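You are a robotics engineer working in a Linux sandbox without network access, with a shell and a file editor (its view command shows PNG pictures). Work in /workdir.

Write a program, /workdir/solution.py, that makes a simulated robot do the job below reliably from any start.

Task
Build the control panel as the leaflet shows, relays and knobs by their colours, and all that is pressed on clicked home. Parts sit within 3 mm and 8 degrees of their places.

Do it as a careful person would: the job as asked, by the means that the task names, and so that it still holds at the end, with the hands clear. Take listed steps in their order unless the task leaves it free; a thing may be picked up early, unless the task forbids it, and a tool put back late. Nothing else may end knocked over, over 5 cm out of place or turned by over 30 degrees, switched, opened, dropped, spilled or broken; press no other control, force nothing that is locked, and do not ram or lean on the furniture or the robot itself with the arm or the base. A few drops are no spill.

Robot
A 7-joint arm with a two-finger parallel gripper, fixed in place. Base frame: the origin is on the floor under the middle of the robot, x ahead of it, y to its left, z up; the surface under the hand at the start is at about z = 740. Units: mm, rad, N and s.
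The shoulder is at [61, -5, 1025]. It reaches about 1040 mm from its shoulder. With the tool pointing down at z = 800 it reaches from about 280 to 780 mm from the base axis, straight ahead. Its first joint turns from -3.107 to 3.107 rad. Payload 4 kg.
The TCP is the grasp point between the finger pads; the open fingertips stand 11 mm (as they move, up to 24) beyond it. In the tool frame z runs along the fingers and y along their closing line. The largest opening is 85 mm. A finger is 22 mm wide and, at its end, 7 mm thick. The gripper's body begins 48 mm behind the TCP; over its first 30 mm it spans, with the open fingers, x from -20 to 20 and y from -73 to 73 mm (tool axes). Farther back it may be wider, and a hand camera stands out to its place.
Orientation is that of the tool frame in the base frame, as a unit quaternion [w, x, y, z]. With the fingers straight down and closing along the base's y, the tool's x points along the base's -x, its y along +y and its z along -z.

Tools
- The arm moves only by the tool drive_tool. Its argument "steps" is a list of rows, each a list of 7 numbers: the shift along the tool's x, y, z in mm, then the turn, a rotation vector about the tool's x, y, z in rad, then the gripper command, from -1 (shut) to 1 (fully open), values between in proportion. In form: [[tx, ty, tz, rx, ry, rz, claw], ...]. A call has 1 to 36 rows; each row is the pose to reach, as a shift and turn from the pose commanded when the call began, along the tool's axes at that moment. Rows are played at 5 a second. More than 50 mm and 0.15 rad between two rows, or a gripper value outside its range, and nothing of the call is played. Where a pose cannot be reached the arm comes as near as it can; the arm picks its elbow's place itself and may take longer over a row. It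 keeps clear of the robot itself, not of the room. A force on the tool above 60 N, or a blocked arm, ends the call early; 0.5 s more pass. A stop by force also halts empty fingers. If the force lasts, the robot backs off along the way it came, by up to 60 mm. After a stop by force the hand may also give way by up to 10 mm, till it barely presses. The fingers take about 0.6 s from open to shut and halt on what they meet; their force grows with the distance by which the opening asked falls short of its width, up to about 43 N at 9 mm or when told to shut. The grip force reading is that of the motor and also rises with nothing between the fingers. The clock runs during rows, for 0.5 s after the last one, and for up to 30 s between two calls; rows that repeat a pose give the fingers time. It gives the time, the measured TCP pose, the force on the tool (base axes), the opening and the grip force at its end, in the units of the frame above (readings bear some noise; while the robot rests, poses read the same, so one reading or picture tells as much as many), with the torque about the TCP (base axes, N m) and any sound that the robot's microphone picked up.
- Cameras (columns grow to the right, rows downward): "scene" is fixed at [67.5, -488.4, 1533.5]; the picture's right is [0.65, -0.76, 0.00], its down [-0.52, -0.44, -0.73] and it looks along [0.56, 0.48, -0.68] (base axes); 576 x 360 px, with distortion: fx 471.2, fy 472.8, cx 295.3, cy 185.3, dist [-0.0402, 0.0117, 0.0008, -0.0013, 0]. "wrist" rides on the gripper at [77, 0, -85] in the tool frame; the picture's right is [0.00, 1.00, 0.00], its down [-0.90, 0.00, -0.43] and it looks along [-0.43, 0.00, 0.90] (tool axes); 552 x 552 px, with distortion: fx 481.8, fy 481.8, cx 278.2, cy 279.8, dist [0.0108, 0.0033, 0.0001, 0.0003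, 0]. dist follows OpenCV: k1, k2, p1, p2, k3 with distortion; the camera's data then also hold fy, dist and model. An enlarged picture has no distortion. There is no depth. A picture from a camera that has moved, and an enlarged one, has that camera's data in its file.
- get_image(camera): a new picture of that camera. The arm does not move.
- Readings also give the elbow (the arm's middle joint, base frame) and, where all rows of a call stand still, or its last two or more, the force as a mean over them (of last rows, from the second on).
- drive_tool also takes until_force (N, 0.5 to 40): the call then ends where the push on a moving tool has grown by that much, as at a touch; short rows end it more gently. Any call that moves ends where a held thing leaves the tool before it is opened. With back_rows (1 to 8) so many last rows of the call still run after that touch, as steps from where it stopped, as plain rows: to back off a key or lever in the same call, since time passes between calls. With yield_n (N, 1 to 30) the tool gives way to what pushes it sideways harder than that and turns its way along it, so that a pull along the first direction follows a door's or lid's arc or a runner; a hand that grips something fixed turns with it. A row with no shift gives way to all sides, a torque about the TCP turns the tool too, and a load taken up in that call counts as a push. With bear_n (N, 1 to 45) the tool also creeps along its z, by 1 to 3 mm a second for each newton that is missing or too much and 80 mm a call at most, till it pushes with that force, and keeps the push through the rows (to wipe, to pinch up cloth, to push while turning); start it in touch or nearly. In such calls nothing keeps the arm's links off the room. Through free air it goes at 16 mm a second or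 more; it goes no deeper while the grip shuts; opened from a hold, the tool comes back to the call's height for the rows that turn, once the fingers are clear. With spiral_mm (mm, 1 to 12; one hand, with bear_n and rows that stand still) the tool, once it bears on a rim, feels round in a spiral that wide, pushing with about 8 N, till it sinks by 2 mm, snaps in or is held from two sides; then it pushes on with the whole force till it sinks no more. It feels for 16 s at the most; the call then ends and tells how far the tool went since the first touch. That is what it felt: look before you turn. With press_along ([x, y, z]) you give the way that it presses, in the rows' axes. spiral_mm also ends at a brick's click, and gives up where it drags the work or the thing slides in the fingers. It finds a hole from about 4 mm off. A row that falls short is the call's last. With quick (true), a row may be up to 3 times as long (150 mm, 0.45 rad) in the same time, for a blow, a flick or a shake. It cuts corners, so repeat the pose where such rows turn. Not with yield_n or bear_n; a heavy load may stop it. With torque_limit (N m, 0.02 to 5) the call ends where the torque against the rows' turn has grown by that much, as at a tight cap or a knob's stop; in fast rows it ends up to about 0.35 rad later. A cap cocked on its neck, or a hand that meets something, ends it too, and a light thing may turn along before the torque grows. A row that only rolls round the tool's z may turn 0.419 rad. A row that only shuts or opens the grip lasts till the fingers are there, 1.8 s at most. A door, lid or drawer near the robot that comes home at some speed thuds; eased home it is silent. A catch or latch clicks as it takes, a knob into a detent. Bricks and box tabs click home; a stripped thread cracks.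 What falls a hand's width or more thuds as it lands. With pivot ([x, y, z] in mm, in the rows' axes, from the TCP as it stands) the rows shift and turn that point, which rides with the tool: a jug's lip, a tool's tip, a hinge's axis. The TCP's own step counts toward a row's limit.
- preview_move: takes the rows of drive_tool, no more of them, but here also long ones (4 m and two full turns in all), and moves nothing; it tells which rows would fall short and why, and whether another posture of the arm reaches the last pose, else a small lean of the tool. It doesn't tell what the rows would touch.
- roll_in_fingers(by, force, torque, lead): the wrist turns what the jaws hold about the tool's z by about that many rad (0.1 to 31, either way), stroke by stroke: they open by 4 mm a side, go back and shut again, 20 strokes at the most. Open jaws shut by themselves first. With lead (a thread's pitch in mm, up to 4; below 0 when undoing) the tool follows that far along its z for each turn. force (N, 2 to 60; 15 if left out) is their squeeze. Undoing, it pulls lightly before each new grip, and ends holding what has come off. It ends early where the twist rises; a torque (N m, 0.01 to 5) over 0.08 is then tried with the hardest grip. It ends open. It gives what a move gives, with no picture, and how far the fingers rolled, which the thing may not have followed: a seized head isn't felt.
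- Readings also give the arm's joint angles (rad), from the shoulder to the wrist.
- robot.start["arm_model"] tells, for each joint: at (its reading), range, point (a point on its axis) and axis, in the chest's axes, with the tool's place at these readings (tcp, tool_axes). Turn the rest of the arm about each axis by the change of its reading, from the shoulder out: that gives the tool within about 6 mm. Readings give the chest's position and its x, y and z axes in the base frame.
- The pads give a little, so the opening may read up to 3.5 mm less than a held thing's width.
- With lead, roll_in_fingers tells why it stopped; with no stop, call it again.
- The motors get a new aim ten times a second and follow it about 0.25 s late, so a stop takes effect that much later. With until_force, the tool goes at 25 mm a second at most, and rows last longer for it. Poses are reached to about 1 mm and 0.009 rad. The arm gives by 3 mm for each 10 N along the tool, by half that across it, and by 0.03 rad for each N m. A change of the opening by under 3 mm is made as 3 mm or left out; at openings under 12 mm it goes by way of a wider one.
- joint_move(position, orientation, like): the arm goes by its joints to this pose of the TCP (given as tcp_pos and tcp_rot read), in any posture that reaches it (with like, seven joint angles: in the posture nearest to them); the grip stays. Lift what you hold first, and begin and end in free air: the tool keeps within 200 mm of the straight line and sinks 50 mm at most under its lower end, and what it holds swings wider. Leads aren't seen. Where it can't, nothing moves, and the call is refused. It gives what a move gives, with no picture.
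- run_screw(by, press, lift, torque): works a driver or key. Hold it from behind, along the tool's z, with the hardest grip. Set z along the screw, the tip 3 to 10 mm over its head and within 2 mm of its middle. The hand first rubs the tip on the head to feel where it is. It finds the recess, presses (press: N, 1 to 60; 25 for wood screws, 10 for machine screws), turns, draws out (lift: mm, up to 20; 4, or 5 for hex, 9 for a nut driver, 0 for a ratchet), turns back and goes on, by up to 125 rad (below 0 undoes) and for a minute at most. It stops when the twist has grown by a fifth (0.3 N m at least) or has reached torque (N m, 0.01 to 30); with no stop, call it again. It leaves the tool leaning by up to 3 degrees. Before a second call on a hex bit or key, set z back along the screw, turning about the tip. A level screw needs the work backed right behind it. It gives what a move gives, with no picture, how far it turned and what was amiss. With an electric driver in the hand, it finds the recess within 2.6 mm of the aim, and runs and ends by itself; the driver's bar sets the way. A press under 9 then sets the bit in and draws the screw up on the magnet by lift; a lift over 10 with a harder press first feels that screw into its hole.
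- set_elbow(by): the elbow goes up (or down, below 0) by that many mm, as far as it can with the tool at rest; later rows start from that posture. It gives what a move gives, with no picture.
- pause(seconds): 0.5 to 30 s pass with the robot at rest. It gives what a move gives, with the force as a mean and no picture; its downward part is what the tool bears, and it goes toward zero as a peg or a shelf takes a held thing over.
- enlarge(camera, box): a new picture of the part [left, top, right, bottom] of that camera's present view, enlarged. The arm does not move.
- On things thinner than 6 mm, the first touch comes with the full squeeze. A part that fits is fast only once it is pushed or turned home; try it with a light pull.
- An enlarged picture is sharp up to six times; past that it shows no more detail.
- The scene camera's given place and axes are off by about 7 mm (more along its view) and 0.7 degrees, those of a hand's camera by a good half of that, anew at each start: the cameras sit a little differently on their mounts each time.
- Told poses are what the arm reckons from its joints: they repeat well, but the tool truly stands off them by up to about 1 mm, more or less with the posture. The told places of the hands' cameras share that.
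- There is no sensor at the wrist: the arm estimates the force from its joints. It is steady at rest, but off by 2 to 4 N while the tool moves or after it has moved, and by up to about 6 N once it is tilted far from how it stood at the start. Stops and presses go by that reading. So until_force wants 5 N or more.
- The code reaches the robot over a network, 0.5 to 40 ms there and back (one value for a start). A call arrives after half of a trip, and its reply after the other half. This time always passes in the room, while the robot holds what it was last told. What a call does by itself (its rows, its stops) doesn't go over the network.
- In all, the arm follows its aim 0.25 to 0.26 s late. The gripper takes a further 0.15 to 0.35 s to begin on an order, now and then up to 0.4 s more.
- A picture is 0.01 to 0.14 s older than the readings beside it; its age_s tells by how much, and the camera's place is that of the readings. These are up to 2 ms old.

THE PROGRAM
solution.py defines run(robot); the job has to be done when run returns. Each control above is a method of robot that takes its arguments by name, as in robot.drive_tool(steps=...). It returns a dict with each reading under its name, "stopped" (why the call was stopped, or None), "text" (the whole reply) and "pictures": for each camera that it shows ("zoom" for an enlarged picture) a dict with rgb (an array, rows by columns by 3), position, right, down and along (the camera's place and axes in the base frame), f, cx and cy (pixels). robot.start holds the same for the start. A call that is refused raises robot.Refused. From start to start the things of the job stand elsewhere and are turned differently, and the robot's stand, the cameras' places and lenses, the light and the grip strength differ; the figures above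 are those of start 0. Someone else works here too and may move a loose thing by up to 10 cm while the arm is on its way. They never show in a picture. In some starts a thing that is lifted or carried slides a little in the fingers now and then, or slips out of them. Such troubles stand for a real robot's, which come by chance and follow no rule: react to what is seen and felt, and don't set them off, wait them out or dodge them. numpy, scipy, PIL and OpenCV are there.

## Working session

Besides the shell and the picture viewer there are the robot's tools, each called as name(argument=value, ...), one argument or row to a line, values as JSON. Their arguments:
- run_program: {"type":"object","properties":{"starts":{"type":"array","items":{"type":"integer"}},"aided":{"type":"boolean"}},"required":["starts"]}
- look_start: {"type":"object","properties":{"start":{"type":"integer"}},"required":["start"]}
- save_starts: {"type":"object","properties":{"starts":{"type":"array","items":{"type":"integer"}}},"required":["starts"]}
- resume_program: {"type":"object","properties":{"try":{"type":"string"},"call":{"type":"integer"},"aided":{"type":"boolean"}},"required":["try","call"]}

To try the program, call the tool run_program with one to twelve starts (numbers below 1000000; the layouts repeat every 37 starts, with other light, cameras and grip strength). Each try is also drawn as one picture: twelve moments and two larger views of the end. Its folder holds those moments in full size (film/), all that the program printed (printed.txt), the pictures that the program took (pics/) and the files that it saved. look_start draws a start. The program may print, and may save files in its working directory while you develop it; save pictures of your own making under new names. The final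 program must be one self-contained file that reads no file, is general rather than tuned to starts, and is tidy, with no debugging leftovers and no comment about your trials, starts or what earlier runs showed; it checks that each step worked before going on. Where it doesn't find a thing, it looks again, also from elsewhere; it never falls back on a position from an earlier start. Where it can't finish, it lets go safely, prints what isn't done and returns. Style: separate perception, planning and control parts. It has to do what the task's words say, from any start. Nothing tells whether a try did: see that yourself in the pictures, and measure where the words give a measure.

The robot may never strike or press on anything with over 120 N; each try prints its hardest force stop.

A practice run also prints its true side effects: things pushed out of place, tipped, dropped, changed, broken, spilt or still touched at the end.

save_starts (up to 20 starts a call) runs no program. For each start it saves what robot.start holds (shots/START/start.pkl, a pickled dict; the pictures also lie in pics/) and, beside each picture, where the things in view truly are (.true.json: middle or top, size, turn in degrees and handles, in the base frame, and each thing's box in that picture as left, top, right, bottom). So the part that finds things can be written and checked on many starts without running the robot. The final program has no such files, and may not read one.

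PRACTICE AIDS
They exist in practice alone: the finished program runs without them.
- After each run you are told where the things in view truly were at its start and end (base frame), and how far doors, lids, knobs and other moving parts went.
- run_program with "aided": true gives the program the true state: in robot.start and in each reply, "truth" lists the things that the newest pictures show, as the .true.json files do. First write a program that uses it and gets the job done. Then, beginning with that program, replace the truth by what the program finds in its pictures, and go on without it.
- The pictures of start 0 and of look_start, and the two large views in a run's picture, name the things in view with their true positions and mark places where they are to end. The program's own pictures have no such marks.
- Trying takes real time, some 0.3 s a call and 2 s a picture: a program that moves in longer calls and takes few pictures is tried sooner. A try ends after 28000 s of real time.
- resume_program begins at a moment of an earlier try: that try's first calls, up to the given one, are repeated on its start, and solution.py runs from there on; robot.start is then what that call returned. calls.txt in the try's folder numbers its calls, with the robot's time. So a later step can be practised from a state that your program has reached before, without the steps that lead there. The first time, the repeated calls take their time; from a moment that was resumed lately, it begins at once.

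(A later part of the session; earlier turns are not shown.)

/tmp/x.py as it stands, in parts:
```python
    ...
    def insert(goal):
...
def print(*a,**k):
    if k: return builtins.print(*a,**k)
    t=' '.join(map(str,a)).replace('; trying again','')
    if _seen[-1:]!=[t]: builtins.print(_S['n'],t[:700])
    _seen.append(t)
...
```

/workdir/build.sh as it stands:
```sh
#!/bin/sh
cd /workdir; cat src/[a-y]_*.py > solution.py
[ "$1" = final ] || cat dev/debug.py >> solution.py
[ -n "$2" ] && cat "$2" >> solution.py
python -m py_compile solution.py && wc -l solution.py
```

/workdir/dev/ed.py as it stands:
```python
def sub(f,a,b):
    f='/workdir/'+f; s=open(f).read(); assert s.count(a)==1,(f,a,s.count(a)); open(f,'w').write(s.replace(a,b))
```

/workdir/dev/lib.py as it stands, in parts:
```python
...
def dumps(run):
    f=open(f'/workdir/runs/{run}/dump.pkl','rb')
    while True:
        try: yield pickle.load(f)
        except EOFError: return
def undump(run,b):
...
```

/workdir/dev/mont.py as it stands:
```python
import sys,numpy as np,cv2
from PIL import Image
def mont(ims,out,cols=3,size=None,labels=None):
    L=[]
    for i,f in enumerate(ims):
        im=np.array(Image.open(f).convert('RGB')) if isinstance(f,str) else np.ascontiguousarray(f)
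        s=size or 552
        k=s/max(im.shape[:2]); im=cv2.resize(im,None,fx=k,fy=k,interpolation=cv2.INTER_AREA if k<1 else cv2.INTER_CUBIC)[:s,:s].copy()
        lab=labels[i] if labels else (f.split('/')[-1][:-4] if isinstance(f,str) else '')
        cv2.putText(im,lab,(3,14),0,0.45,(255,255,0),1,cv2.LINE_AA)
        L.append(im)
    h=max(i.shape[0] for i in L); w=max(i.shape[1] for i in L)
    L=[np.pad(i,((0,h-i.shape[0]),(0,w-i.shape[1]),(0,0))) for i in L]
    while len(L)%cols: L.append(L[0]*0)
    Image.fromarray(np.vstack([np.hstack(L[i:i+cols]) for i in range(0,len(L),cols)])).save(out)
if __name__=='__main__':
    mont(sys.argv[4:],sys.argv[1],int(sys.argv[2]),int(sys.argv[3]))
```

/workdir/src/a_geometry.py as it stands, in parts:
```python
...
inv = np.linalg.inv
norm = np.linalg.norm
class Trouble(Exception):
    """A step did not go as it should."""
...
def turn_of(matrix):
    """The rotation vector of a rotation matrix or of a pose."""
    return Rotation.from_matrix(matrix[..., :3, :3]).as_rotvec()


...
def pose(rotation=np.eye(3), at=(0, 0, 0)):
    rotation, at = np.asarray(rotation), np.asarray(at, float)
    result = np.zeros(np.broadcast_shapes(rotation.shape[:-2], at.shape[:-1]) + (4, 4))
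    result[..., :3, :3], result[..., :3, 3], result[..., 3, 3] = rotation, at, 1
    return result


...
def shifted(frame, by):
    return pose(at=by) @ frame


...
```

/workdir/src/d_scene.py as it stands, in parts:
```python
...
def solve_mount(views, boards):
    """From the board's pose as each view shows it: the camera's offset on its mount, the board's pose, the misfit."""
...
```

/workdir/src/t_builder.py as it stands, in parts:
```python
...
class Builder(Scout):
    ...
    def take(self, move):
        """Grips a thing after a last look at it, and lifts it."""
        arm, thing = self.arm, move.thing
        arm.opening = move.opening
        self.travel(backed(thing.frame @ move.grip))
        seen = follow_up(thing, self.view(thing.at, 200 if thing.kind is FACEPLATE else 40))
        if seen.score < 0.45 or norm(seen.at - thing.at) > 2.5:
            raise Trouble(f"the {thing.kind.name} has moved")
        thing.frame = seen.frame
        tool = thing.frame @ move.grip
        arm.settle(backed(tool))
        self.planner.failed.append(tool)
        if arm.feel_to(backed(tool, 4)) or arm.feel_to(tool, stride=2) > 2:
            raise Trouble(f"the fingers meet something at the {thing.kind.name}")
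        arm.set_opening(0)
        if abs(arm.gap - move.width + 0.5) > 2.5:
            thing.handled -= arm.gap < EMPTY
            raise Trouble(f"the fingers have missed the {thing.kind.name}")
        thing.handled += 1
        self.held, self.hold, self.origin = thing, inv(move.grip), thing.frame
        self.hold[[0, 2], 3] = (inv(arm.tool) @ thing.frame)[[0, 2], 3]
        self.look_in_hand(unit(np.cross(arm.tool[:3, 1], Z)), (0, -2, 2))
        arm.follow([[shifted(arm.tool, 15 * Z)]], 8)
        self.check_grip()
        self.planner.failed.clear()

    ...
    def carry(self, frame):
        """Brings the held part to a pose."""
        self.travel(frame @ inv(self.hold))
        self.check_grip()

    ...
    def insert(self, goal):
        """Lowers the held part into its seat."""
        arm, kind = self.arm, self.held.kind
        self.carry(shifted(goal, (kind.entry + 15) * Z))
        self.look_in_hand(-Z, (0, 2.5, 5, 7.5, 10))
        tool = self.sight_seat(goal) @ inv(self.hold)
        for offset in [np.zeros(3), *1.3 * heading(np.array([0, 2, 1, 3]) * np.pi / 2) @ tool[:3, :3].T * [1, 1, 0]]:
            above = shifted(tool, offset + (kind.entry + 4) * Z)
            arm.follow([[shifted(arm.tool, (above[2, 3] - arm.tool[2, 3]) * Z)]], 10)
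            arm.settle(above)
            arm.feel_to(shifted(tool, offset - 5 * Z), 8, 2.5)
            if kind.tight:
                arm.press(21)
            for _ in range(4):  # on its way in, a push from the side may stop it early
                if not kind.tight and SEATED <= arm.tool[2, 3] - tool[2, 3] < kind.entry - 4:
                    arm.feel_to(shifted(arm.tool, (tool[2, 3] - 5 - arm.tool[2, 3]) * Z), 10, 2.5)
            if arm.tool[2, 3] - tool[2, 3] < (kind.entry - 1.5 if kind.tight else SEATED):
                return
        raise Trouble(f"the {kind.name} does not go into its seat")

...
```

View /tmp/o.png

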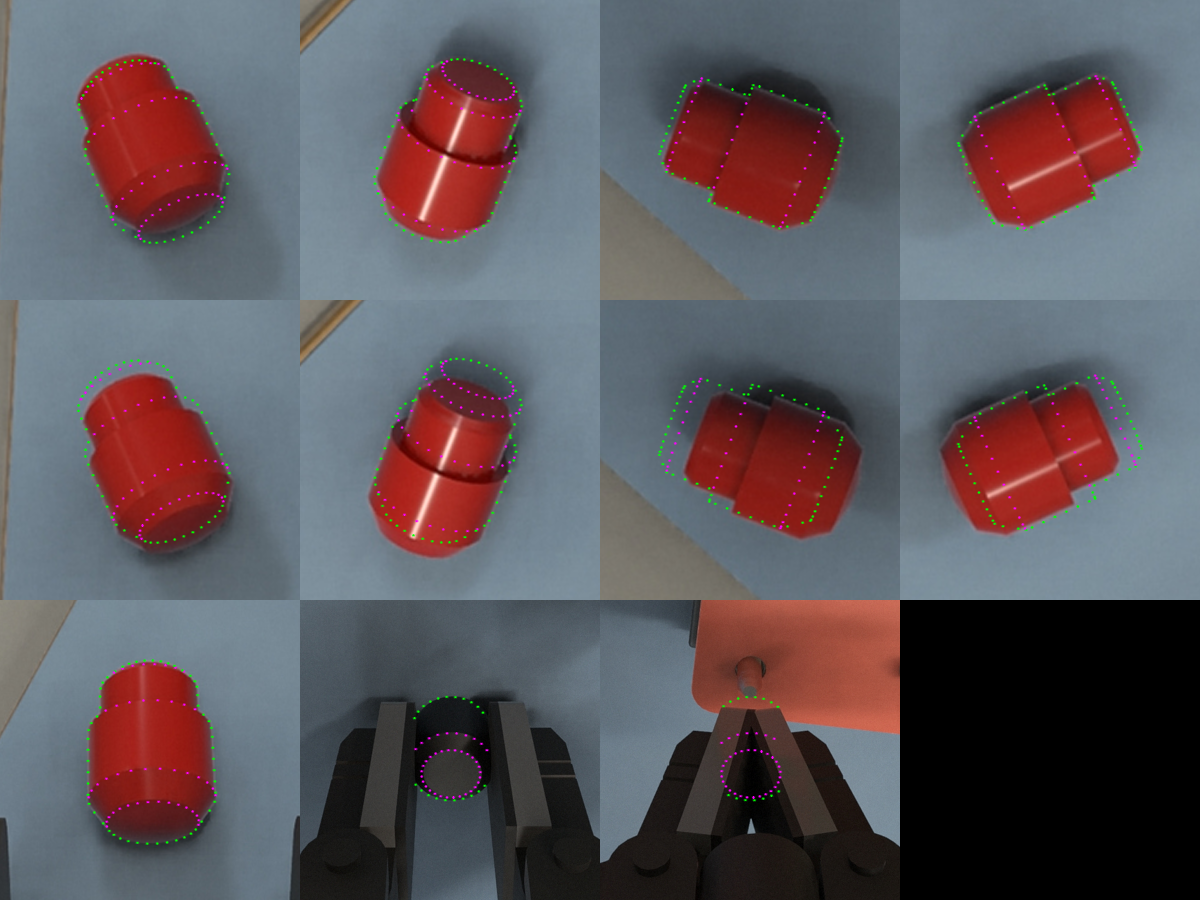

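```bash
cd /workdir && sed -n 1,11p runs/034_start83/log.txt | cut -c1-200; cat > /tmp/c.py <<'E'
import sys; sys.path.insert(0,'dev'); exec(open('dev/lib.py').read())
import os
for d in sorted(glob.glob('runs/03[34]_*')):
    R=os.path.basename(d)
    for n,name,b in dumps(R):
        if name=='solve_mount': break
    (views,boards),_=undump(R,b)
    M,B,m=solve_mount(views,boards)
    rims=pose(at=25*Z)
    E=[inv(B@rims)@v.told@M@inv(v.frame)@bb@rims for v,bb in zip(views,boards)]
    print(R,len(views),B[:3,3],round(m,2),'max t',np.max([abs(e[:3,3]) for e in E],0),'max r',1000*np.max([abs(turn_of(e)) for e in E],0))
    if m>1.3:
        for e in E: print('   ',e[:3,3],1000*turn_of(e))
E
python /tmp/c.py
```

```text
[1 8s] get_ready () -> None 0.0s
[3 10s] find_marks#1 () -> ([581.4 -45.9 748.4]r[-0.  -0.5  0.3] 0.80) 0.3s
[5 13s] find_marks#2 () -> ([580.6 -42.5 747.7]r[ 0.1 -0.3  0.4] 0.84) 0.2s
[7 16s] find_marks#3 () -> ([580.  -44.7 747.8]r[ 0.4 -0.   0.4] 0.84) 0.2s
[9 20s] find_marks#4 () -> ([584.8 -39.8 747.7]r[-0.2 -0.4  0.4] 0.94) 0.2s
[11 25s] find_marks#5 () -> ([580.2 -45.9 748.9]r[ 0.1 -0.3  0.2] 0.79) 0.2s
[13 27s] find_marks#6 () -> ([579.9 -44.3 746.7]r[-0.4 -0.   0.2] 0.93) 0.2s
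[15 32s] find_marks#7 () -> ([585.9 -48.1 747.4]r[-0.7  0.1  0.2] 0.93) 0.2s
[17 35s] find_marks#8 () -> ([584.  -48.  747.1]r[-0.5 -0.   0.3] 0.86) 0.1s
[17 35s] solve_mount#9 () -> ([-2.3 -3.7 -1.5]r[-0.   0.1  0.1] [584.1 -44.1 748.5]r[0.  0.  0.2] 2.05) 0.1s
[19 38s] find_marks#10 () -> ([828.3 -70.6 873.5]r[ -0.6 -60.    0.4] 0.99) 0.8s
033_start26 7 [583.42 157.04 750.24] 0.81 max t [0.12 0.22 0.5 ] max r [3.58 3.18 0.85]
033_start37 7 [632.52   6.39 750.29] 0.78 max t [0.16 0.07 0.35] max r [3.25 4.7  0.84]
033_start38 7 [482.94   7.29 749.94] 0.88 max t [0.1  0.15 0.33] max r [3.41 6.28 0.56]
033_start42 7 [634.32 107.49 750.37] 0.99 max t [0.43 0.13 0.26] max r [2.7  5.83 1.38]
033_start44 7 [531.2  107.91 751.1 ] 1.23 max t [0.62 0.24 0.48] max r [2.64 7.83 0.85]
033_start47 7 [533.34 -42.86 750.27] 0.81 max t [0.31 0.21 0.72] max r [2.81 3.62 0.7 ]
033_start58 7 [533.42   7.04 749.74] 0.7 max t [0.2  0.23 0.27] max r [2.68 2.75 0.81]
033_start61 7 [532.48  57.9  750.45] 1.2 max t [0.49 0.28 0.88] max r [2.52 7.11 0.5 ]
034_start76 7 [482.51 -43.54 750.29] 0.92 max t [0.51 0.25 0.36] max r [2.83 4.12 0.74]
034_start77 7 [632.86   6.74 750.05] 1.08 max t [0.14 0.11 0.12] max r [5.46 5.98 0.85]
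034_start78 7 [582.74 -42.91 750.22] 0.91 max t [0.21 0.21 0.2 ] max r [4.25 2.97 0.87]
034_start80 7 [582.87   6.98 750.01] 0.97 max t [0.12 0.18 0.31] max r [3.88 5.9  0.51]
034_start82 7 [583.1  -42.99 750.07] 0.76 max t [0.26 0.12 0.15] max r [2.98 3.12 0.39]
034_start83 7 [584.06 -44.08 748.53] 2.05 max t [0.22 0.43 0.78] max r [11.42  5.35  2.12]
    [0.21 0.05 0.32] [-0.39 -4.12  1.29]
    [ 0.05 -0.08  0.25] [ 4.33 -0.24  1.44]
    [0.22 0.25 0.27] [-0.96 -5.35  1.33]
    [-0.1  -0.23  0.2 ] [-1.45 -4.55 -0.63]
    [-0.13 -0.43 -0.69] [-8.71  1.25 -1.4 ]
    [-0.03  0.04 -0.78] [-11.42   0.16  -2.12]
    [-0.19  0.35 -0.36] [-10.67  -2.03  -0.18]
034_start85 7 [484.13  56.48 749.39] 1.15 max t [0.21 0.22 0.4 ] max r [6.31 3.27 1.9 ]
034_start86 7 [632.67 -44.04 750.78] 0.96 max t [0.23 0.42 0.53] max r [4.25 4.48 0.7 ]
034_start87 7 [632.47  57.66 749.92] 1.37 max t [0.3  0.21 0.48] max r [5.47 9.53 0.65]
    [ 0.3  -0.09 -0.  ] [-2.3   0.41  0.32]
    [-0.22  0.03  0.06] [ 2.77  0.17 -0.29]
    [ 0.08  0.12 -0.17] [-1.03  0.16  0.02]
    [ 0.05 -0.09  0.06] [-1.35  0.76 -0.13]
    [-0.15 -0.21  0.48] [-5.47  9.53 -0.65]
    [ 0.23  0.07 -0.22] [-2.75  1.16  0.14]
    [-0.29  0.15 -0.05] [-4.57  1.56  0.58]
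034_start88 7 [583.68 106.87 749.2 ] 1.24 max t [0.32 0.81 0.24] max r [6.63 2.6  2.05]
034_start89 7 [582.34 -42.91 749.47] 0.94 max t [0.63 0.46 0.53] max r [3.36 2.46 1.14]
034_start90 7 [533.07 107.52 750.17] 0.76 max t [0.17 0.22 0.51] max r [2.99 3.74 0.46]
```

```bash
cd /workdir && sed -n 1,10p runs/034_start83/moves.txt | cut -c1-170; awk '$1>=797 && $1<=813' runs/034_start83/moves.txt | cut -c1-170; cat > /tmp/f.py <<'E'
import re,glob,numpy as np
for d in sorted(glob.glob('runs/03[34]_*')):
    L=open(d+'/log.txt').read().split('\n'); ds=[];ss=[]
    for i,l in enumerate(L):
        if 'follow_up' in l and 'next_move' in L[i-1]:
            a,b=[np.array(x.split(),float) for x in re.findall(r'[a-z] \[([-\d. ]+)\] z',l)]
            ds.append(np.linalg.norm(a-b))
        if 'sight_seat' in l:
            a,b=[np.array(x.split(),float) for x in re.findall(r'\[([-\d. ]+)\]r',l)]
            ss.append(np.linalg.norm(a-b))
    print(d[5:],'follow',np.round(np.median(ds),2),np.sort(ds)[-6:].round(1),'seat',np.round(np.median(ss),2),np.sort(ss)[-3:].round(1),'unsighted',sum(np.array(ss)==0))
E
python /tmp/f.py
```

```text
1 8s joint 0 {'position': [450.0, 0.0, 1050.0], 'orientation': [0.0, 1.0, 0.0, 0.0], 'like': [-0.003048614255378861, 0.20451423714044925, -0.0, 1.6147737462128386, -0.0, 
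2 10s drive 7  [540.7, -21.9, 1004.5] F [-0.1, -1.6, -0.8] gap 85.2 q [-0.07  0.23 -0.01  1.79 -0.02  0.79  0.07] 
4 13s drive 10  [548.7, -13.5, 933.9] F [1.1, -2.9, 0.4] gap 85.2 q [ 0.34  0.41  0.28  1.8   0.21  0.74 -1.02] 
6 16s drive 9  [537.6, 42.0, 906.0] F [0.4, -2.3, 1.6] gap 85.2 q [ 0.78  0.59  0.39  1.85  0.67  0.82 -1.25] 
8 20s drive 18  [537.1, -3.5, 928.4] F [2.0, -1.2, -0.1] gap 85.2 q [ 0.7   0.45  0.68  1.87  0.09  0.67 -2.2 ] 
10 25s drive 20  [588.5, -46.5, 941.0] F [-1.7, -2.3, -0.1] gap 85.2 q [-0.12  0.61 -0.06  1.35  0.03  1.18  0.06] 
12 27s drive 10  [537.1, -104.2, 922.6] F [-1.0, -0.4, -0.5] gap 85.2 q [-0.65  0.49 -0.2   1.79 -0.53  0.81  0.37] 
14 32s drive 20  [521.7, -89.1, 922.7] F [-0.7, -0.3, 0.3] gap 85.2 q [-1.05  0.54 -0.8   1.9  -0.1   0.59  2.09] 
16 35s drive 9  [564.8, -88.0, 933.2] F [-0.1, 0.5, 1.3] gap 85.2 q [-0.67  0.62 -0.49  1.51 -0.06  1.02  1.47] 
18 38s drive 11  [594.7, -80.7, 1102.9] F [-0.6, -0.6, -0.2] gap 85.2 q [-1.22  0.35 -0.99  1.73 -0.4   0.65  2.3 ] 
797 1186s drive 9  [416.3, -102.1, 896.3] F [1.1, -0.4, 0.4] gap 0.0 q [-0.24  0.39  0.14  1.91 -0.17  0.93 -0.69] 
799 1192s drive 30  [416.5, -61.8, 895.0] F [0.5, -1.7, 0.5] gap 0.0 q [-0.49  0.44 -0.63  1.96  0.52  0.96  1.89] 
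801 1197s drive 14  [427.0, -130.3, 791.0] F [-3.7, 0.1, 0.8] gap 26.8 q [-0.97  1.31 -0.65  1.19  0.02  1.63  2.42] 
803 1199s drive 8  [429.5, -181.8, 858.8] F [-1.0, -0.1, -1.4] gap 26.8 q [-1.04  0.99 -0.57  1.35 -0.04  1.47  2.12] 
805 1202s drive 13  [415.3, -60.3, 894.7] F [0.4, -1.1, -0.3] gap 26.8 q [-0.49  0.44 -0.63  1.97  0.52  0.95  1.89] 
807 1207s drive 16  [440.7, -91.6, 893.8] F [-0.7, -0.9, 1.1] gap 26.8 q [-0.4   0.55 -0.25  1.7   0.15  1.14  0.84] 
809 1216s drive 33  [389.3, -113.3, 893.8] F [-0.1, -1.2, -0.5] gap 26.8 q [-0.07  0.33  0.61  2.11 -0.57  0.86 -2.06] 
811 1226s drive 36  [423.6, -129.0, 802.7] F [-3.0, 0.9, 0.6] gap 26.8 q [-0.97  1.23 -0.67  1.27  0.07  1.56  1.88] 
812 1228s drive 7  [427.1, -130.7, 790.6] F [-2.7, 0.4, 1.0] gap 26.8 q [-1.02  1.37 -0.81  1.17  0.15  1.65  2.31] 
033_start26 follow 0.22 [0.4 0.5 0.6 0.6 0.6 0.7] seat 0.47 [0.7 0.7 0.9] unsighted 1
033_start37 follow 0.36 [0.5 0.6 0.6 0.6 0.7 2.9] seat 0.42 [0.6 0.8 1. ] unsighted 3
033_start38 follow 0.36 [0.5 0.6 0.6 0.6 0.7 0.7] seat 0.39 [0.8 0.8 1.2] unsighted 3
033_start42 follow 0.51 [0.7 0.7 0.8 0.8 0.8 1. ] seat 0.45 [0.9 0.9 0.9] unsighted 3
033_start44 follow 0.62 [1.2 1.4 1.5 1.6 1.8 1.8] seat 0.62 [0.9 0.9 1. ] unsighted 2
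033_start47 follow 0.22 [0.4 0.5 0.5 0.6 0.9 1.3] seat 0.43 [0.8 0.9 1.1] unsighted 5
033_start58 follow 0.36 [0.5 0.6 0.6 0.6 0.6 0.7] seat 0.32 [0.6 0.6 0.7] unsighted 1
033_start61 follow 0.5 [0.9 1.  1.1 1.2 1.4 1.7] seat 0.42 [0.9 0.9 0.9] unsighted 3
034_start76 follow 0.32 [0.6 0.6 0.6 0.7 0.8 0.8] seat 0.45 [0.6 0.7 0.7] unsighted 1
034_start77 follow 0.22 [0.4 0.5 0.5 0.5 0.5 0.6] seat 0.41 [0.7 0.8 0.9] unsighted 2
034_start78 follow 0.32 [0.5 0.5 0.6 0.6 0.6 0.9] seat 0.37 [0.8 0.9 1. ] unsighted 4
034_start80 follow 0.3 [0.5 0.5 0.6 0.6 0.6 0.7] seat 0.45 [0.6 0.8 0.9] unsighted 4
034_start82 follow 0.2 [0.4 0.4 0.4 0.5 0.5 1.9] seat 0.32 [0.8 0.8 0.9] unsighted 2
034_start83 follow 0.72 [2.3 2.3 2.5 2.8 2.8 2.9] seat 0.42 [0.8 0.9 1.1] unsighted 2
034_start85 follow 0.42 [0.8 0.9 0.9 0.9 1.  1.1] seat 0.32 [0.9 1.1 1.3] unsighted 3
034_start86 follow 0.45 [0.6 0.6 0.7 0.7 0.7 0.7] seat 0.38 [0.6 0.7 0.8] unsighted 2
034_start87 follow 0.28 [0.5 0.6 0.6 0.6 0.8 0.9] seat 0.39 [0.8 0.8 1. ] unsighted 2
034_start88 follow 0.41 [1.1 1.2 1.3 1.3 1.4 1.4] seat 0.34 [0.6 0.6 0.7] unsighted 1
034_start89 follow 0.64 [0.9 1.  1.  1.  1.1 1.4] seat 0.36 [0.6 0.6 0.8] unsighted 1
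034_start90 follow 0.28 [0.4 0.4 0.5 0.5 0.7 1.3] seat 0.36 [1.1 1.1 1.2] unsighted 2
```

```bash
cd /workdir && cat dev/ins.py | head -30; cat > /tmp/g.py <<'E'
import re,glob,numpy as np,collections
K=collections.defaultdict(list)
for d in sorted(glob.glob('runs/03[34]_*')):
    L=open(d+'/log.txt').read().split('\n')
    M={int(l.split()[0]):np.array(eval(re.search(r'(\[[-\d., ]+\]) F',l).group(1))) for l in open(d+'/moves.txt')}
    last=lambda n:M[max(k for k in M if k<=n)]
    hs=[]
    for i,l in enumerate(L):
        if 'sight_seat' in l and 'RAISES' not in L[i+1]:
            n=int(l[1:].split()[0]); m=int(L[i+1][1:].split()[0])
            a,b=[np.array(x.split(),float) for x in re.findall(r'[a-z] \[([-\d. ]+)\] z',L[i-1])]
            sc=float(re.findall(r' ([\d.]+)>',L[i-1])[-1]); p=b if sc>.6 else a
            seat=np.array(re.findall(r'\[([-\d. ]+)\]r',l)[1].split(),float)
            h=last(m)[2]-(last(n)[2]-(p[2]-seat[2])); name=re.search(r'<([a-z ]+) ',L[i-1]).group(1).split()[-1]
            K[name].append((round(h,1),m-n,d[14:]))
for k,v in K.items():
    h=np.array([x[0] for x in v]); print(k,len(v),'median',np.median(h),'top',[(float(a),b,c) for a,b,c in sorted(v)[-4:]],'long',[(b,c) for a,b,c in v if b>12])
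E
python /tmp/g.py
```

```text
"""ins.py runs...: inserts that needed more than one feel; snap forces"""
import sys,re
tot=0
for run in sys.argv[1:]:
    mv={}
    for l in open(f'/workdir/runs/{run}/moves.txt'): mv[int(l.split()[0])]=l
    kind=None
    for l in open(f'/workdir/runs/{run}/log.txt'):
        n=int(re.match(r'\[(\d+)',l)[1]) if l[0]=='[' else 0
        m=re.search(r'in_fingers#\d+ \(<(.*?) \[',l)
        if m: kind=m[1]
        if 'sight_seat' in l: a=n
        if '] insert ()' in l:
            f=[mv[k] for k in range(a,n+1) if k in mv and 'until_force' in mv[k]]; tot+=1
            if len(f)>1: print(run,a,kind,[re.search(r'\} \[(.*?)\]',x)[1] for x in f],'FAIL'*('RAISES' in l))
    for k,l in mv.items():
        if re.search('above 60|force on the tool (rose|exceed)|force stop',l): print(run,l[:200])
print(tot)
relay 80 median 0.6499999999999999 top [(1.3, 4, '82'), (1.3, 4, '85'), (1.6, 4, '80'), (2.0, 4, '83')] long []
carrier 40 median 1.1 top [(1.8, 4, '89'), (1.9, 4, '77'), (1.9, 4, '78'), (2.0, 4, '42')] long []
module 20 median 3.05 top [(3.8, 11, '61'), (4.0, 10, '90'), (4.8, 10, '89'), (5.2, 11, '26')] long [(13, '82')]
pillar 80 median -0.5 top [(0.3, 4, '37'), (0.3, 4, '61'), (0.3, 4, '87'), (0.4, 4, '85')] long []
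faceplate 20 median -0.7 top [(-0.6, 4, '82'), (-0.6, 4, '88'), (-0.5, 4, '78'), (-0.2, 4, '42')] long []
cap 80 median 0.7 top [(1.3, 4, '80'), (1.3, 4, '89'), (1.3, 4, '90'), (1.4, 4, '38')] long []
knob 60 median 1.1 top [(1.7, 4, '76'), (1.7, 4, '77'), (1.7, 4, '77'), (1.7, 4, '78')] long []
lens 20 median 1.15 top [(1.5, 4, '78'), (1.6, 4, '89'), (1.7, 4, '26'), (1.7, 4, '58')] long []
```

```bash
cd /workdir && cat > /tmp/e.py <<'E'
import sys; sys.path.insert(0,'dev')
from ed import sub
sub('src/t_builder.py', '''        if seen.score < 0.45 or norm(seen.at - thing.at) > 2.5:
            raise Trouble(f"the {thing.kind.name} has moved")''', '''        if seen.score < (0.45 if norm(seen.at - thing.at) < 2.5 else 0.75):
            raise Trouble(f"the {thing.kind.name} is not where it was seen")''')
sub('src/t_builder.py', '''        arm, kind = self.arm, self.held.kind
        self.carry(shifted(goal, (kind.entry + 15) * Z))
''', '''        arm, kind, gap = self.arm, self.held.kind, self.arm.gap
        self.carry(shifted(goal, (kind.entry + 15) * Z))
        if abs(arm.gap - gap) > 2:
            raise Trouble(f"the {kind.name} has come loose in the fingers")
''')
E
python /tmp/e.py; cat > /tmp/h.py <<'E'
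import re,glob,numpy as np
G=[]
for d in sorted(glob.glob('runs/03[234]_*')):
    L=open(d+'/log.txt').read().split('\n')
    M={int(l.split()[0]):float(re.search(r'gap ([\d.]+)',l).group(1)) for l in open(d+'/moves.txt')}
    last=lambda n:M[max(k for k in M if k<=n)]
    for i,l in enumerate(L):
        if 'sight_seat' in l and 'take' in L[i-2]:
            n=int(l[1:].split()[0]); m=int(L[i-2][1:].split()[0]); G.append((round(abs(last(n)-last(m)),1),d[5:],n))
        if 'has moved' in l and 'follow_up' in L[i-1]:
            a,b=[np.array(x.split(),float) for x in re.findall(r'[a-z] \[([-\d. ]+)\] z',L[i-1])]
            print(d[5:],np.linalg.norm(a-b).round(1),re.findall(r' ([\d.]+)>',L[i-1]),end=' | ')
print(); print(len(G),sorted(G)[-6:])
E
python /tmp/h.py; grep -h "in_fingers" runs/03[34]_*/log.txt | awk '{print $(NF-1)}' | tr -d '>' | sort -n | head -30 | tr '\n' ' '
```

```text
032_start24 2.7 ['0.88', '0.25'] | 032_start7 0.1 ['0.88', '0.16'] | 033_start26 0.7 ['0.85', '0.05'] | 033_start37 2.9 ['0.91', '0.10'] | 033_start47 1.3 ['0.92', '0.17'] | 033_start61 1.7 ['0.85', '0.01'] | 033_start61 0.9 ['0.91', '0.36'] | 034_start77 0.2 ['0.93', '0.08'] | 034_start82 1.9 ['0.96', '0.07'] | 034_start83 2.9 ['0.83', '0.94'] | 034_start83 2.8 ['0.73', '0.95'] | 034_start83 2.8 ['0.74', '0.94'] | 034_start83 2.5 ['0.70', '0.94'] | 034_start88 0.0 ['0.79', '0.00'] | 034_start90 1.3 ['0.90', '0.02'] | 
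509 [(0.4, '034_start83', 545), (0.4, '034_start85', 811), (0.4, '034_start90', 750), (0.6, '033_start58', 529), (0.6, '034_start88', 546), (3.2, '034_start82', 857)]
0.14 0.19 0.38 0.44 0.45 0.47 0.50 0.51 0.54 0.55 0.57 0.58 0.58 0.59 0.59 0.59 0.60 0.60 0.60 0.60 0.60 0.61 0.61 0.61 0.61 0.62 0.62 0.63 0.63 0.63 
```

```bash
cd /workdir && grep "in_fingers" runs/03[34]_*/log.txt | grep -E " 0\.[0-4][0-9]> " | cut -c6-230; ./build.sh; python dev/lint.py; cp -r src src_bak_ctx7
```

```text
033_start61/log.txt:[764 1201s] in_fingers#201 (<retaining cap [442.5 107.5 757.9] z[-0.  0.  1.] 0.96>) -> <retaining cap [441.3 107.3 757.9] z[-0.  0.  1.] 0.14> 0.0s
034_start76/log.txt:[617 968s] in_fingers#159 (<retaining cap [376.  -48.6 757.8] z[-0. -0.  1.] 0.96>) -> <retaining cap [375.7 -48.6 757.8] z[-0. -0.  1.] 0.47> 0.0s
034_start82/log.txt:[856 1432s] in_fingers#231 (<retaining cap [532.8  52.8 837.8] z[0. 0. 1.] 0.95>) -> <retaining cap [532.8  52.8 836.9] z[0. 0. 1.] 0.19> 0.0s
034_start83/log.txt:[297 469s] in_fingers#77 (<fuse carrier [ 751.1 -447.4  746.8] z[-0.69  0.73 -0.01] 0.81>) -> <fuse carrier [ 752.9 -449.4  746.8] z[-0.69  0.73  0.01] 0.44> 0.0s
034_start89/log.txt:[687 1085s] in_fingers#184 (<retaining cap [483.5  37.9 757. ] z[-0.01 -0.01  1.  ] 0.97>) -> <retaining cap [483.6  37.9 757. ] z[-0.01 -0.01  1.  ] 0.45> 0.0s
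034_start90/log.txt:[627 1017s] in_fingers#163 (<retaining cap [437.  150.7 757.7] z[-0.   -0.01  1.  ] 0.98>) -> <retaining cap [437.  150.7 757.7] z[-0.   -0.01  1.  ] 0.38> 0.0s
1845 solution.py
unused ['run']
undefined {'dataclass', 'cv2', 'least_squares', 'trouble', 'cKDTree', 'Rotation', 'ConvexHull', 'np', 're', 'refusal', 'itertools'}
```

run_program(
  starts=[128,129,130,131,133,134,136,83],
)

```text
start 128: the program ran to its end; ended at 1337 s after 869 calls; force stops 0; side effects: none; picture: runs/035_start128/film.png
truly, at the start (base frame, mm): spacer pillar middle [449.0, 225.0, 767.0], turned 44.0 degrees; spacer pillar middle [409.0, 176.0, 767.0], turned 123.0 degrees; spacer pillar middle [687.0, 183.0, 767.0], turned -72.0 degrees; spacer pillar middle [366.0, 458.0, 757.0], turned 160.0 degrees; faceplate middle [643.0, 379.0, 769.0], turned -90.0 degrees; blue relay middle [661.0, -63.0, 763.0], turned -90.0 degrees; orange relay middle [661.0, -119.0, 763.0], turned -90.0 degrees; white relay middle [659.0, -161.0, 759.0], turned 33.0 degrees; yellow relay middle [662.0, -255.0, 759.0], turned 102.0 degrees; fuse carrier middle [586.0, -304.0, 752.0], turned -125.0 degrees; fuse carrier middle [606.0, -142.0, 758.0], turned 11.0 degrees; timer module middle [449.0, -156.0, 762.0], turned 94.0 degrees; retaining cap middle [487.0, 176.0, 757.0], turned 25.0 degrees; retaining cap middle [698.0, 221.0, 757.0], turned -69.0 degrees; retaining cap middle [391.0, 506.0, 757.0], turned 4.0 degrees; retaining cap middle [409.0, 329.0, 757.0], turned -142.0 degrees
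truly, at the end (base frame, mm): spacer pillar middle [630.0, 203.0, 785.0], turned 15.0 degrees; spacer pillar middle [535.0, 11.0, 785.0], turned -86.0 degrees; spacer pillar middle [534.0, 203.0, 785.0], turned 145.0 degrees; faceplate middle [582.0, 108.0, 811.0], turned -90.0 degrees; timer module middle [622.0, 150.0, 786.0], turned -90.0 degrees; retaining cap middle [630.0, 12.0, 813.0], turned 25.0 degrees; retaining cap middle [630.0, 204.0, 813.0], turned -48.0 degrees; retaining cap middle [534.0, 11.0, 813.0], turned -29.0 degrees; retaining cap middle [534.0, 203.0, 813.0], turned -171.0 degrees; teal knob middle [540.0, 107.0, 814.0], turned 91.0 degrees; purple knob middle [540.0, 52.0, 814.0], turned -137.0 degrees; white knob middle [540.0, 162.0, 814.0], turned -142.0 degrees; pilot lamp lens middle [582.0, 12.0, 815.0], turned -147.0 degrees; panel chassis middle [582.0, 107.0, 783.0], turned -90.0 degrees; control panel board middle [551.0, 107.0, 750.0], turned -90.0 degrees; panel leaflet middle [835.0, 96.0, 873.0], turned -91.0 degrees
blue relay: the blue relay is not where it was seen; trying again
The control panel is built.
cpu 86

start 129: the program ran to its end; ended at 1236 s after 827 calls; force stops 0; side effects: none; picture: runs/035_start129/film.png
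truly, at the start (base frame, mm): spacer pillar middle [349.0, -42.0, 767.0], turned 161.0 degrees; spacer pillar middle [365.0, 321.0, 767.0], turned 146.0 degrees; spacer pillar middle [273.0, 188.0, 757.0], turned 161.0 degrees; spacer pillar middle [320.0, 179.0, 767.0], turned 16.0 degrees; faceplate middle [543.0, 279.0, 769.0], turned -90.0 degrees; blue relay middle [473.0, -194.0, 759.0], turned 113.0 degrees; orange relay middle [561.0, -219.0, 763.0], turned -90.0 degrees; white relay middle [576.0, -260.0, 759.0], turned -21.0 degrees; yellow relay middle [463.0, -318.0, 759.0], turned 61.0 degrees; fuse carrier middle [330.0, -73.0, 758.0], turned 177.0 degrees; fuse carrier middle [422.0, -330.0, 758.0], turned 76.0 degrees; timer module middle [377.0, -288.0, 762.0], turned -112.0 degrees; retaining cap middle [390.0, 78.0, 757.0], turned 66.0 degrees; retaining cap middle [575.0, 71.0, 757.0], turned -61.0 degrees; retaining cap middle [298.0, 50.0, 757.0], turned -86.0 degrees; retaining cap middle [394.0, 200.0, 757.0], turned 100.0 degrees
truly, at the end (base frame, mm): spacer pillar middle [434.0, 103.0, 785.0], turned -170.0 degrees; spacer pillar middle [434.0, -88.0, 785.0], turned 115.0 degrees; spacer pillar middle [530.0, -88.0, 785.0], turned -102.0 degrees; faceplate middle [482.0, 8.0, 811.0], turned -90.0 degrees; timer module middle [522.0, 50.0, 786.0], turned -90.0 degrees; retaining cap middle [530.0, -88.0, 813.0], turned 52.0 degrees; retaining cap middle [434.0, 103.0, 813.0], turned -46.0 degrees; retaining cap middle [530.0, 104.0, 813.0], turned -87.0 degrees; retaining cap middle [434.0, -89.0, 813.0], turned 56.0 degrees; teal knob middle [440.0, 7.0, 814.0], turned -16.0 degrees; purple knob middle [440.0, -48.0, 814.0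], turned -60.0 degrees; white knob middle [440.0, 62.0, 814.0], turned -74.0 degrees; pilot lamp lens middle [482.0, -88.0, 815.0], turned -86.0 degrees; panel chassis middle [482.0, 7.0, 783.0], turned -90.0 degrees; control panel board middle [451.0, 7.0, 750.0], turned -90.0 degrees; panel leaflet middle [748.0, -30.0, 873.0], turned -89.0 degrees
The control panel is built.
cpu 65

start 130: the program ran to its end; ended at 1213 s after 808 calls; force stops 0; side effects: none; picture: runs/035_start130/film.png
truly, at the start (base frame, mm): spacer pillar middle [407.0, 188.0, 767.0], turned -180.0 degrees; spacer pillar middle [368.0, 308.0, 767.0], turned 115.0 degrees; spacer pillar middle [442.0, 283.0, 767.0], turned -68.0 degrees; spacer pillar middle [324.0, 220.0, 757.0], turned 5.0 degrees; faceplate middle [593.0, 379.0, 769.0], turned -90.0 degrees; blue relay middle [492.0, -66.0, 759.0], turned 52.0 degrees; orange relay middle [614.0, -191.0, 759.0], turned -68.0 degrees; white relay middle [514.0, -221.0, 759.0], turned 30.0 degrees; yellow relay middle [649.0, -240.0, 759.0], turned 39.0 degrees; fuse carrier middle [656.0, 113.0, 758.0], turned 67.0 degrees; fuse carrier middle [472.0, -234.0, 758.0], turned 123.0 degrees; timer module middle [556.0, -175.0, 762.0], turned -10.0 degrees; retaining cap middle [388.0, 234.0, 757.0], turned -87.0 degrees; retaining cap middle [623.0, 195.0, 757.0], turned -179.0 degrees; retaining cap middle [475.0, 459.0, 757.0], turned -7.0 degrees; retaining cap middle [348.0, 499.0, 757.0], turned -83.0 degrees
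truly, at the end (base frame, mm): spacer pillar middle [580.0, 12.0, 785.0], turned -20.0 degrees; spacer pillar middle [484.0, 12.0, 785.0], turned -99.0 degrees; faceplate middle [531.0, 107.0, 811.0], turned -90.0 degrees; timer module middle [572.0, 150.0, 786.0], turned -90.0 degrees; retaining cap middle [580.0, 12.0, 813.0], turned -115.0 degrees; retaining cap middle [484.0, 203.0, 813.0], turned -131.0 degrees; retaining cap middle [484.0, 11.0, 813.0], turned -51.0 degrees; retaining cap middle [580.0, 204.0, 813.0], turned -113.0 degrees; teal knob middle [490.0, 107.0, 814.0], turned 130.0 degrees; purple knob middle [490.0, 52.0, 814.0], turned -22.0 degrees; white knob middle [490.0, 162.0, 814.0], turned 120.0 degrees; pilot lamp lens middle [532.0, 11.0, 815.0], turned 5.0 degrees; panel chassis middle [532.0, 107.0, 783.0], turned -90.0 degrees; control panel board middle [501.0, 107.0, 750.0], turned -90.0 degrees; panel leaflet middle [795.0, 124.0, 873.0], turned -90.0 degrees
The control panel is built.
cpu 54

start 131: the program ran to its end; ended at 1214 s after 810 calls; force stops 0; side effects: none; picture: runs/035_start131/film.png
truly, at the start (base frame, mm): spacer pillar middle [437.0, 192.0, 767.0], turned 67.0 degrees; spacer pillar middle [377.0, 388.0, 767.0], turned 64.0 degrees; spacer pillar middle [661.0, 100.0, 767.0], turned 109.0 degrees; spacer pillar middle [637.0, 138.0, 767.0], turned 40.0 degrees; faceplate middle [593.0, 329.0, 769.0], turned -90.0 degrees; blue relay middle [640.0, -95.0, 759.0], turned -38.0 degrees; orange relay middle [506.0, -181.0, 759.0], turned 68.0 degrees; white relay middle [597.0, -217.0, 759.0], turned 8.0 degrees; yellow relay middle [638.0, -249.0, 759.0], turned -85.0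 degrees; fuse carrier middle [642.0, -22.0, 758.0], turned -173.0 degrees; fuse carrier middle [504.0, -313.0, 758.0], turned 150.0 degrees; timer module middle [499.0, -229.0, 762.0], turned -13.0 degrees; retaining cap middle [407.0, 153.0, 757.0], turned 139.0 degrees; retaining cap middle [443.0, 386.0, 757.0], turned -54.0 degrees; retaining cap middle [502.0, 379.0, 757.0], turned 3.0 degrees; retaining cap middle [371.0, 343.0, 757.0], turned -119.0 degrees
truly, at the end (base frame, mm): spacer pillar middle [484.0, -39.0, 785.0], turned 54.0 degrees; spacer pillar middle [484.0, 152.0, 785.0], turned 110.0 degrees; spacer pillar middle [580.0, -39.0, 785.0], turned -68.0 degrees; faceplate middle [531.0, 57.0, 811.0], turned -90.0 degrees; timer module middle [572.0, 99.0, 786.0], turned -90.0 degrees; retaining cap middle [580.0, -39.0, 813.0], turned 109.0 degrees; retaining cap middle [580.0, 153.0, 813.0], turned -83.0 degrees; retaining cap middle [484.0, 153.0, 813.0], turned -26.0 degrees; retaining cap middle [484.0, -39.0, 813.0], turned -178.0 degrees; teal knob middle [490.0, 57.0, 814.0], turned -32.0 degrees; purple knob middle [490.0, 2.0, 814.0], turned 15.0 degrees; white knob middle [490.0, 112.0, 814.0], turned 82.0 degrees; pilot lamp lens middle [532.0, -39.0, 815.0], turned -21.0 degrees; panel chassis middle [532.0, 57.0, 783.0], turned -90.0 degrees; control panel board middle [501.0, 57.0, 750.0], turned -90.0 degrees; panel leaflet middle [796.0, 36.0, 873.0], turned -89.0 degrees
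The control panel is built.
cpu 53

start 133: the program ran to its end; ended at 1297 s after 871 calls; force stops 0; side effects: none; picture: runs/035_start133/film.png
truly, at the start (base frame, mm): spacer pillar middle [540.0, 164.0, 767.0], turned 9.0 degrees; spacer pillar middle [567.0, 194.0, 767.0], turned -2.0 degrees; spacer pillar middle [541.0, 388.0, 767.0], turned 0.0 degrees; spacer pillar middle [471.0, 370.0, 767.0], turned 58.0 degrees; faceplate middle [693.0, 279.0, 769.0], turned -90.0 degrees; blue relay middle [606.0, -155.0, 759.0], turned -56.0 degrees; orange relay middle [612.0, -254.0, 759.0], turned 3.0 degrees; white relay middle [646.0, -296.0, 759.0], turned 134.0 degrees; yellow relay middle [745.0, -314.0, 759.0], turned -84.0 degrees; fuse carrier middle [480.0, -74.0, 758.0], turned 176.0 degrees; fuse carrier middle [530.0, -333.0, 758.0], turned -179.0 degrees; timer module middle [655.0, -358.0, 762.0], turned 96.0 degrees; retaining cap middle [576.0, 144.0, 757.0], turned 142.0 degrees; retaining cap middle [473.0, 243.0, 757.0], turned 117.0 degrees; retaining cap middle [454.0, 111.0, 757.0], turned -136.0 degrees; retaining cap middle [564.0, 255.0, 757.0], turned -5.0 degrees
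truly, at the end (base frame, mm): spacer pillar middle [585.0, -88.0, 785.0], turned -6.0 degrees; spacer pillar middle [585.0, 103.0, 785.0], turned -16.0 degrees; spacer pillar middle [680.0, 103.0, 785.0], turned -44.0 degrees; faceplate middle [632.0, 7.0, 811.0], turned -90.0 degrees; timer module middle [672.0, 49.0, 786.0], turned -90.0 degrees; retaining cap middle [584.0, -89.0, 813.0], turned 36.0 degrees; retaining cap middle [584.0, 103.0, 813.0], turned 86.0 degrees; retaining cap middle [680.0, -89.0, 813.0], turned -152.0 degrees; retaining cap middle [680.0, 103.0, 813.0], turned -20.0 degrees; teal knob middle [590.0, 7.0, 814.0], turned -72.0 degrees; purple knob middle [590.0, -48.0, 814.0], turned -75.0 degrees; white knob middle [590.0, 62.0, 814.0], turned 11.0 degrees; pilot lamp lens middle [632.0, -89.0, 815.0], turned -115.0 degrees; panel chassis middle [632.0, 7.0, 783.0], turned -90.0 degrees; control panel board middle [601.0, 7.0, 750.0], turned -90.0 degrees; panel leaflet middle [896.0, 7.0, 873.0], turned -90.0 degrees
The control panel is built.
cpu 63

start 134: the program ran to its end; ended at 1299 s after 860 calls; force stops 0; side effects: none; picture: runs/035_start134/film.png
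truly, at the start (base frame, mm): spacer pillar middle [443.0, 209.0, 767.0], turned -152.0 degrees; spacer pillar middle [322.0, 251.0, 757.0], turned -20.0 degrees; spacer pillar middle [388.0, 295.0, 767.0], turned 43.0 degrees; spacer pillar middle [340.0, 189.0, 767.0], turned 152.0 degrees; faceplate middle [593.0, 329.0, 769.0], turned -90.0 degrees; blue relay middle [639.0, -75.0, 759.0], turned 162.0 degrees; orange relay middle [611.0, -169.0, 763.0], turned -90.0 degrees; white relay middle [611.0, -225.0, 763.0], turned -90.0 degrees; yellow relay middle [617.0, -262.0, 759.0], turned -85.0 degrees; fuse carrier middle [628.0, 126.0, 758.0], turned 58.0 degrees; fuse carrier middle [500.0, -266.0, 758.0], turned 32.0 degrees; timer module middle [555.0, -276.0, 762.0], turned 104.0 degrees; retaining cap middle [409.0, 202.0, 757.0], turned -123.0 degrees; retaining cap middle [497.0, 284.0, 757.0], turned -100.0 degrees; retaining cap middle [384.0, 480.0, 747.0], turned -175.0 degrees; retaining cap middle [678.0, 361.0, 747.0], turned -112.0 degrees
truly, at the end (base frame, mm): spacer pillar middle [579.0, 153.0, 785.0], turned -166.0 degrees; spacer pillar middle [484.0, 153.0, 785.0], turned 124.0 degrees; faceplate middle [532.0, 57.0, 811.0], turned -90.0 degrees; timer module middle [572.0, 99.0, 786.0], turned -90.0 degrees; retaining cap middle [580.0, -39.0, 813.0], turned -153.0 degrees; retaining cap middle [484.0, -39.0, 813.0], turned -129.0 degrees; retaining cap middle [580.0, 153.0, 813.0], turned 16.0 degrees; retaining cap middle [484.0, 153.0, 813.0], turned -96.0 degrees; teal knob middle [490.0, 57.0, 814.0], turned 96.0 degrees; purple knob middle [490.0, 2.0, 814.0], turned -171.0 degrees; white knob middle [490.0, 112.0,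 814.0], turned 95.0 degrees; pilot lamp lens middle [531.0, -39.0, 815.0], turned -103.0 degrees; panel chassis middle [532.0, 57.0, 783.0], turned -90.0 degrees; control panel board middle [501.0, 57.0, 750.0], turned -90.0 degrees; panel leaflet middle [786.0, 61.0, 873.0], turned -92.0 degrees
The control panel is built.
cpu 61

start 136: the program ran to its end; ended at 1349 s after 885 calls; force stops 0; side effects: none; picture: runs/035_start136/film.png
truly, at the start (base frame, mm): spacer pillar middle [455.0, 147.0, 767.0], turned 47.0 degrees; spacer pillar middle [375.0, 155.0, 757.0], turned -18.0 degrees; spacer pillar middle [496.0, 191.0, 767.0], turned -31.0 degrees; spacer pillar middle [421.0, 158.0, 767.0], turned 33.0 degrees; faceplate middle [643.0, 279.0, 769.0], turned -90.0 degrees; blue relay middle [643.0, -134.0, 759.0], turned -31.0 degrees; orange relay middle [652.0, -236.0, 759.0], turned 66.0 degrees; white relay middle [572.0, -253.0, 759.0], turned 80.0 degrees; yellow relay middle [688.0, -365.0, 759.0], turned 53.0 degrees; fuse carrier middle [370.0, -102.0, 748.0], turned 165.0 degrees; fuse carrier middle [589.0, -353.0, 758.0], turned 5.0 degrees; timer module middle [408.0, -210.0, 762.0], turned -2.0 degrees; retaining cap middle [449.0, 77.0, 757.0], turned 7.0 degrees; retaining cap middle [395.0, 240.0, 757.0], turned 82.0 degrees; retaining cap middle [454.0, 201.0, 757.0], turned -115.0 degrees; retaining cap middle [496.0, 354.0, 757.0], turned -90.0 degrees
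truly, at the end (base frame, mm): spacer pillar middle [535.0, -89.0, 785.0], turned -64.0 degrees; spacer pillar middle [535.0, 103.0, 785.0], turned -46.0 degrees; spacer pillar middle [630.0, 103.0, 785.0], turned 19.0 degrees; faceplate middle [582.0, 7.0, 811.0], turned -90.0 degrees; timer module middle [622.0, 49.0, 786.0], turned -90.0 degrees; retaining cap middle [630.0, -89.0, 813.0], turned -9.0 degrees; retaining cap middle [534.0, -89.0, 813.0], turned 37.0 degrees; retaining cap middle [534.0, 103.0, 813.0], turned -130.0 degrees; retaining cap middle [630.0, 103.0, 813.0], turned -119.0 degrees; teal knob middle [540.0, 7.0, 814.0], turned -123.0 degrees; purple knob middle [540.0, -48.0, 814.0], turned -121.0 degrees; white knob middle [540.0, 62.0, 814.0], turned 5.0 degrees; pilot lamp lens middle [582.0, -89.0, 815.0], turned -113.0 degrees; panel chassis middle [582.0, 7.0, 783.0], turned -90.0 degrees; control panel board middle [551.0, 7.0, 750.0], turned -90.0 degrees; panel leaflet middle [837.0, 18.0, 873.0], turned -91.0 degrees
The control panel is built.
cpu 65

start 83: the program ran to its end; ended at 1342 s after 878 calls; force stops 0; side effects: none; picture: runs/035_start83/film.png
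truly, at the start (base frame, mm): spacer pillar middle [474.0, -44.0, 767.0], turned 152.0 degrees; spacer pillar middle [375.0, 205.0, 757.0], turned -45.0 degrees; spacer pillar middle [424.0, 39.0, 767.0], turned 47.0 degrees; spacer pillar middle [654.0, 96.0, 767.0], turned -63.0 degrees; faceplate middle [643.0, 229.0, 769.0], turned -90.0 degrees; blue relay middle [698.0, -175.0, 759.0], turned 105.0 degrees; orange relay middle [682.0, -275.0, 759.0], turned -47.0 degrees; white relay middle [658.0, -340.0, 759.0], turned 22.0 degrees; yellow relay middle [665.0, -404.0, 759.0], turned 89.0 degrees; fuse carrier middle [748.0, -446.0, 748.0], turned 53.0 degrees; fuse carrier middle [472.0, -286.0, 758.0], turned 64.0 degrees; timer module middle [414.0, -332.0, 762.0], turned 136.0 degrees; retaining cap middle [460.0, 103.0, 757.0], turned -179.0 degrees; retaining cap middle [520.0, 243.0, 757.0], turned 119.0 degrees; retaining cap middle [409.0, 1.0, 757.0], turned -128.0 degrees; retaining cap middle [559.0, 260.0, 757.0], turned -177.0 degrees
truly, at the end (base frame, mm): spacer pillar middle [535.0, -139.0, 785.0], turned -89.0 degrees; spacer pillar middle [630.0, 52.0, 785.0], turned 48.0 degrees; spacer pillar middle [534.0, 52.0, 785.0], turned -122.0 degrees; faceplate middle [582.0, -44.0, 811.0], turned -90.0 degrees; timer module middle [622.0, -1.0, 786.0], turned -89.0 degrees; retaining cap middle [630.0, 53.0, 813.0], turned 166.0 degrees; retaining cap middle [534.0, 52.0, 813.0], turned 89.0 degrees; retaining cap middle [631.0, -139.0, 813.0], turned -142.0 degrees; retaining cap middle [535.0, -140.0, 813.0], turned 138.0 degrees; teal knob middle [540.0, -43.0, 814.0], turned 0.0 degrees; purple knob middle [540.0, -98.0, 814.0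], turned -75.0 degrees; white knob middle [540.0, 12.0, 814.0], turned 140.0 degrees; pilot lamp lens middle [582.0, -140.0, 815.0], turned -144.0 degrees; panel chassis middle [582.0, -43.0, 783.0], turned -90.0 degrees; control panel board middle [551.0, -43.0, 750.0], turned -90.0 degrees; panel leaflet middle [848.0, -68.0, 873.0], turned -90.0 degrees
white knob: the white knob is not where it was seen; trying again
The control panel is built.
cpu 102
```

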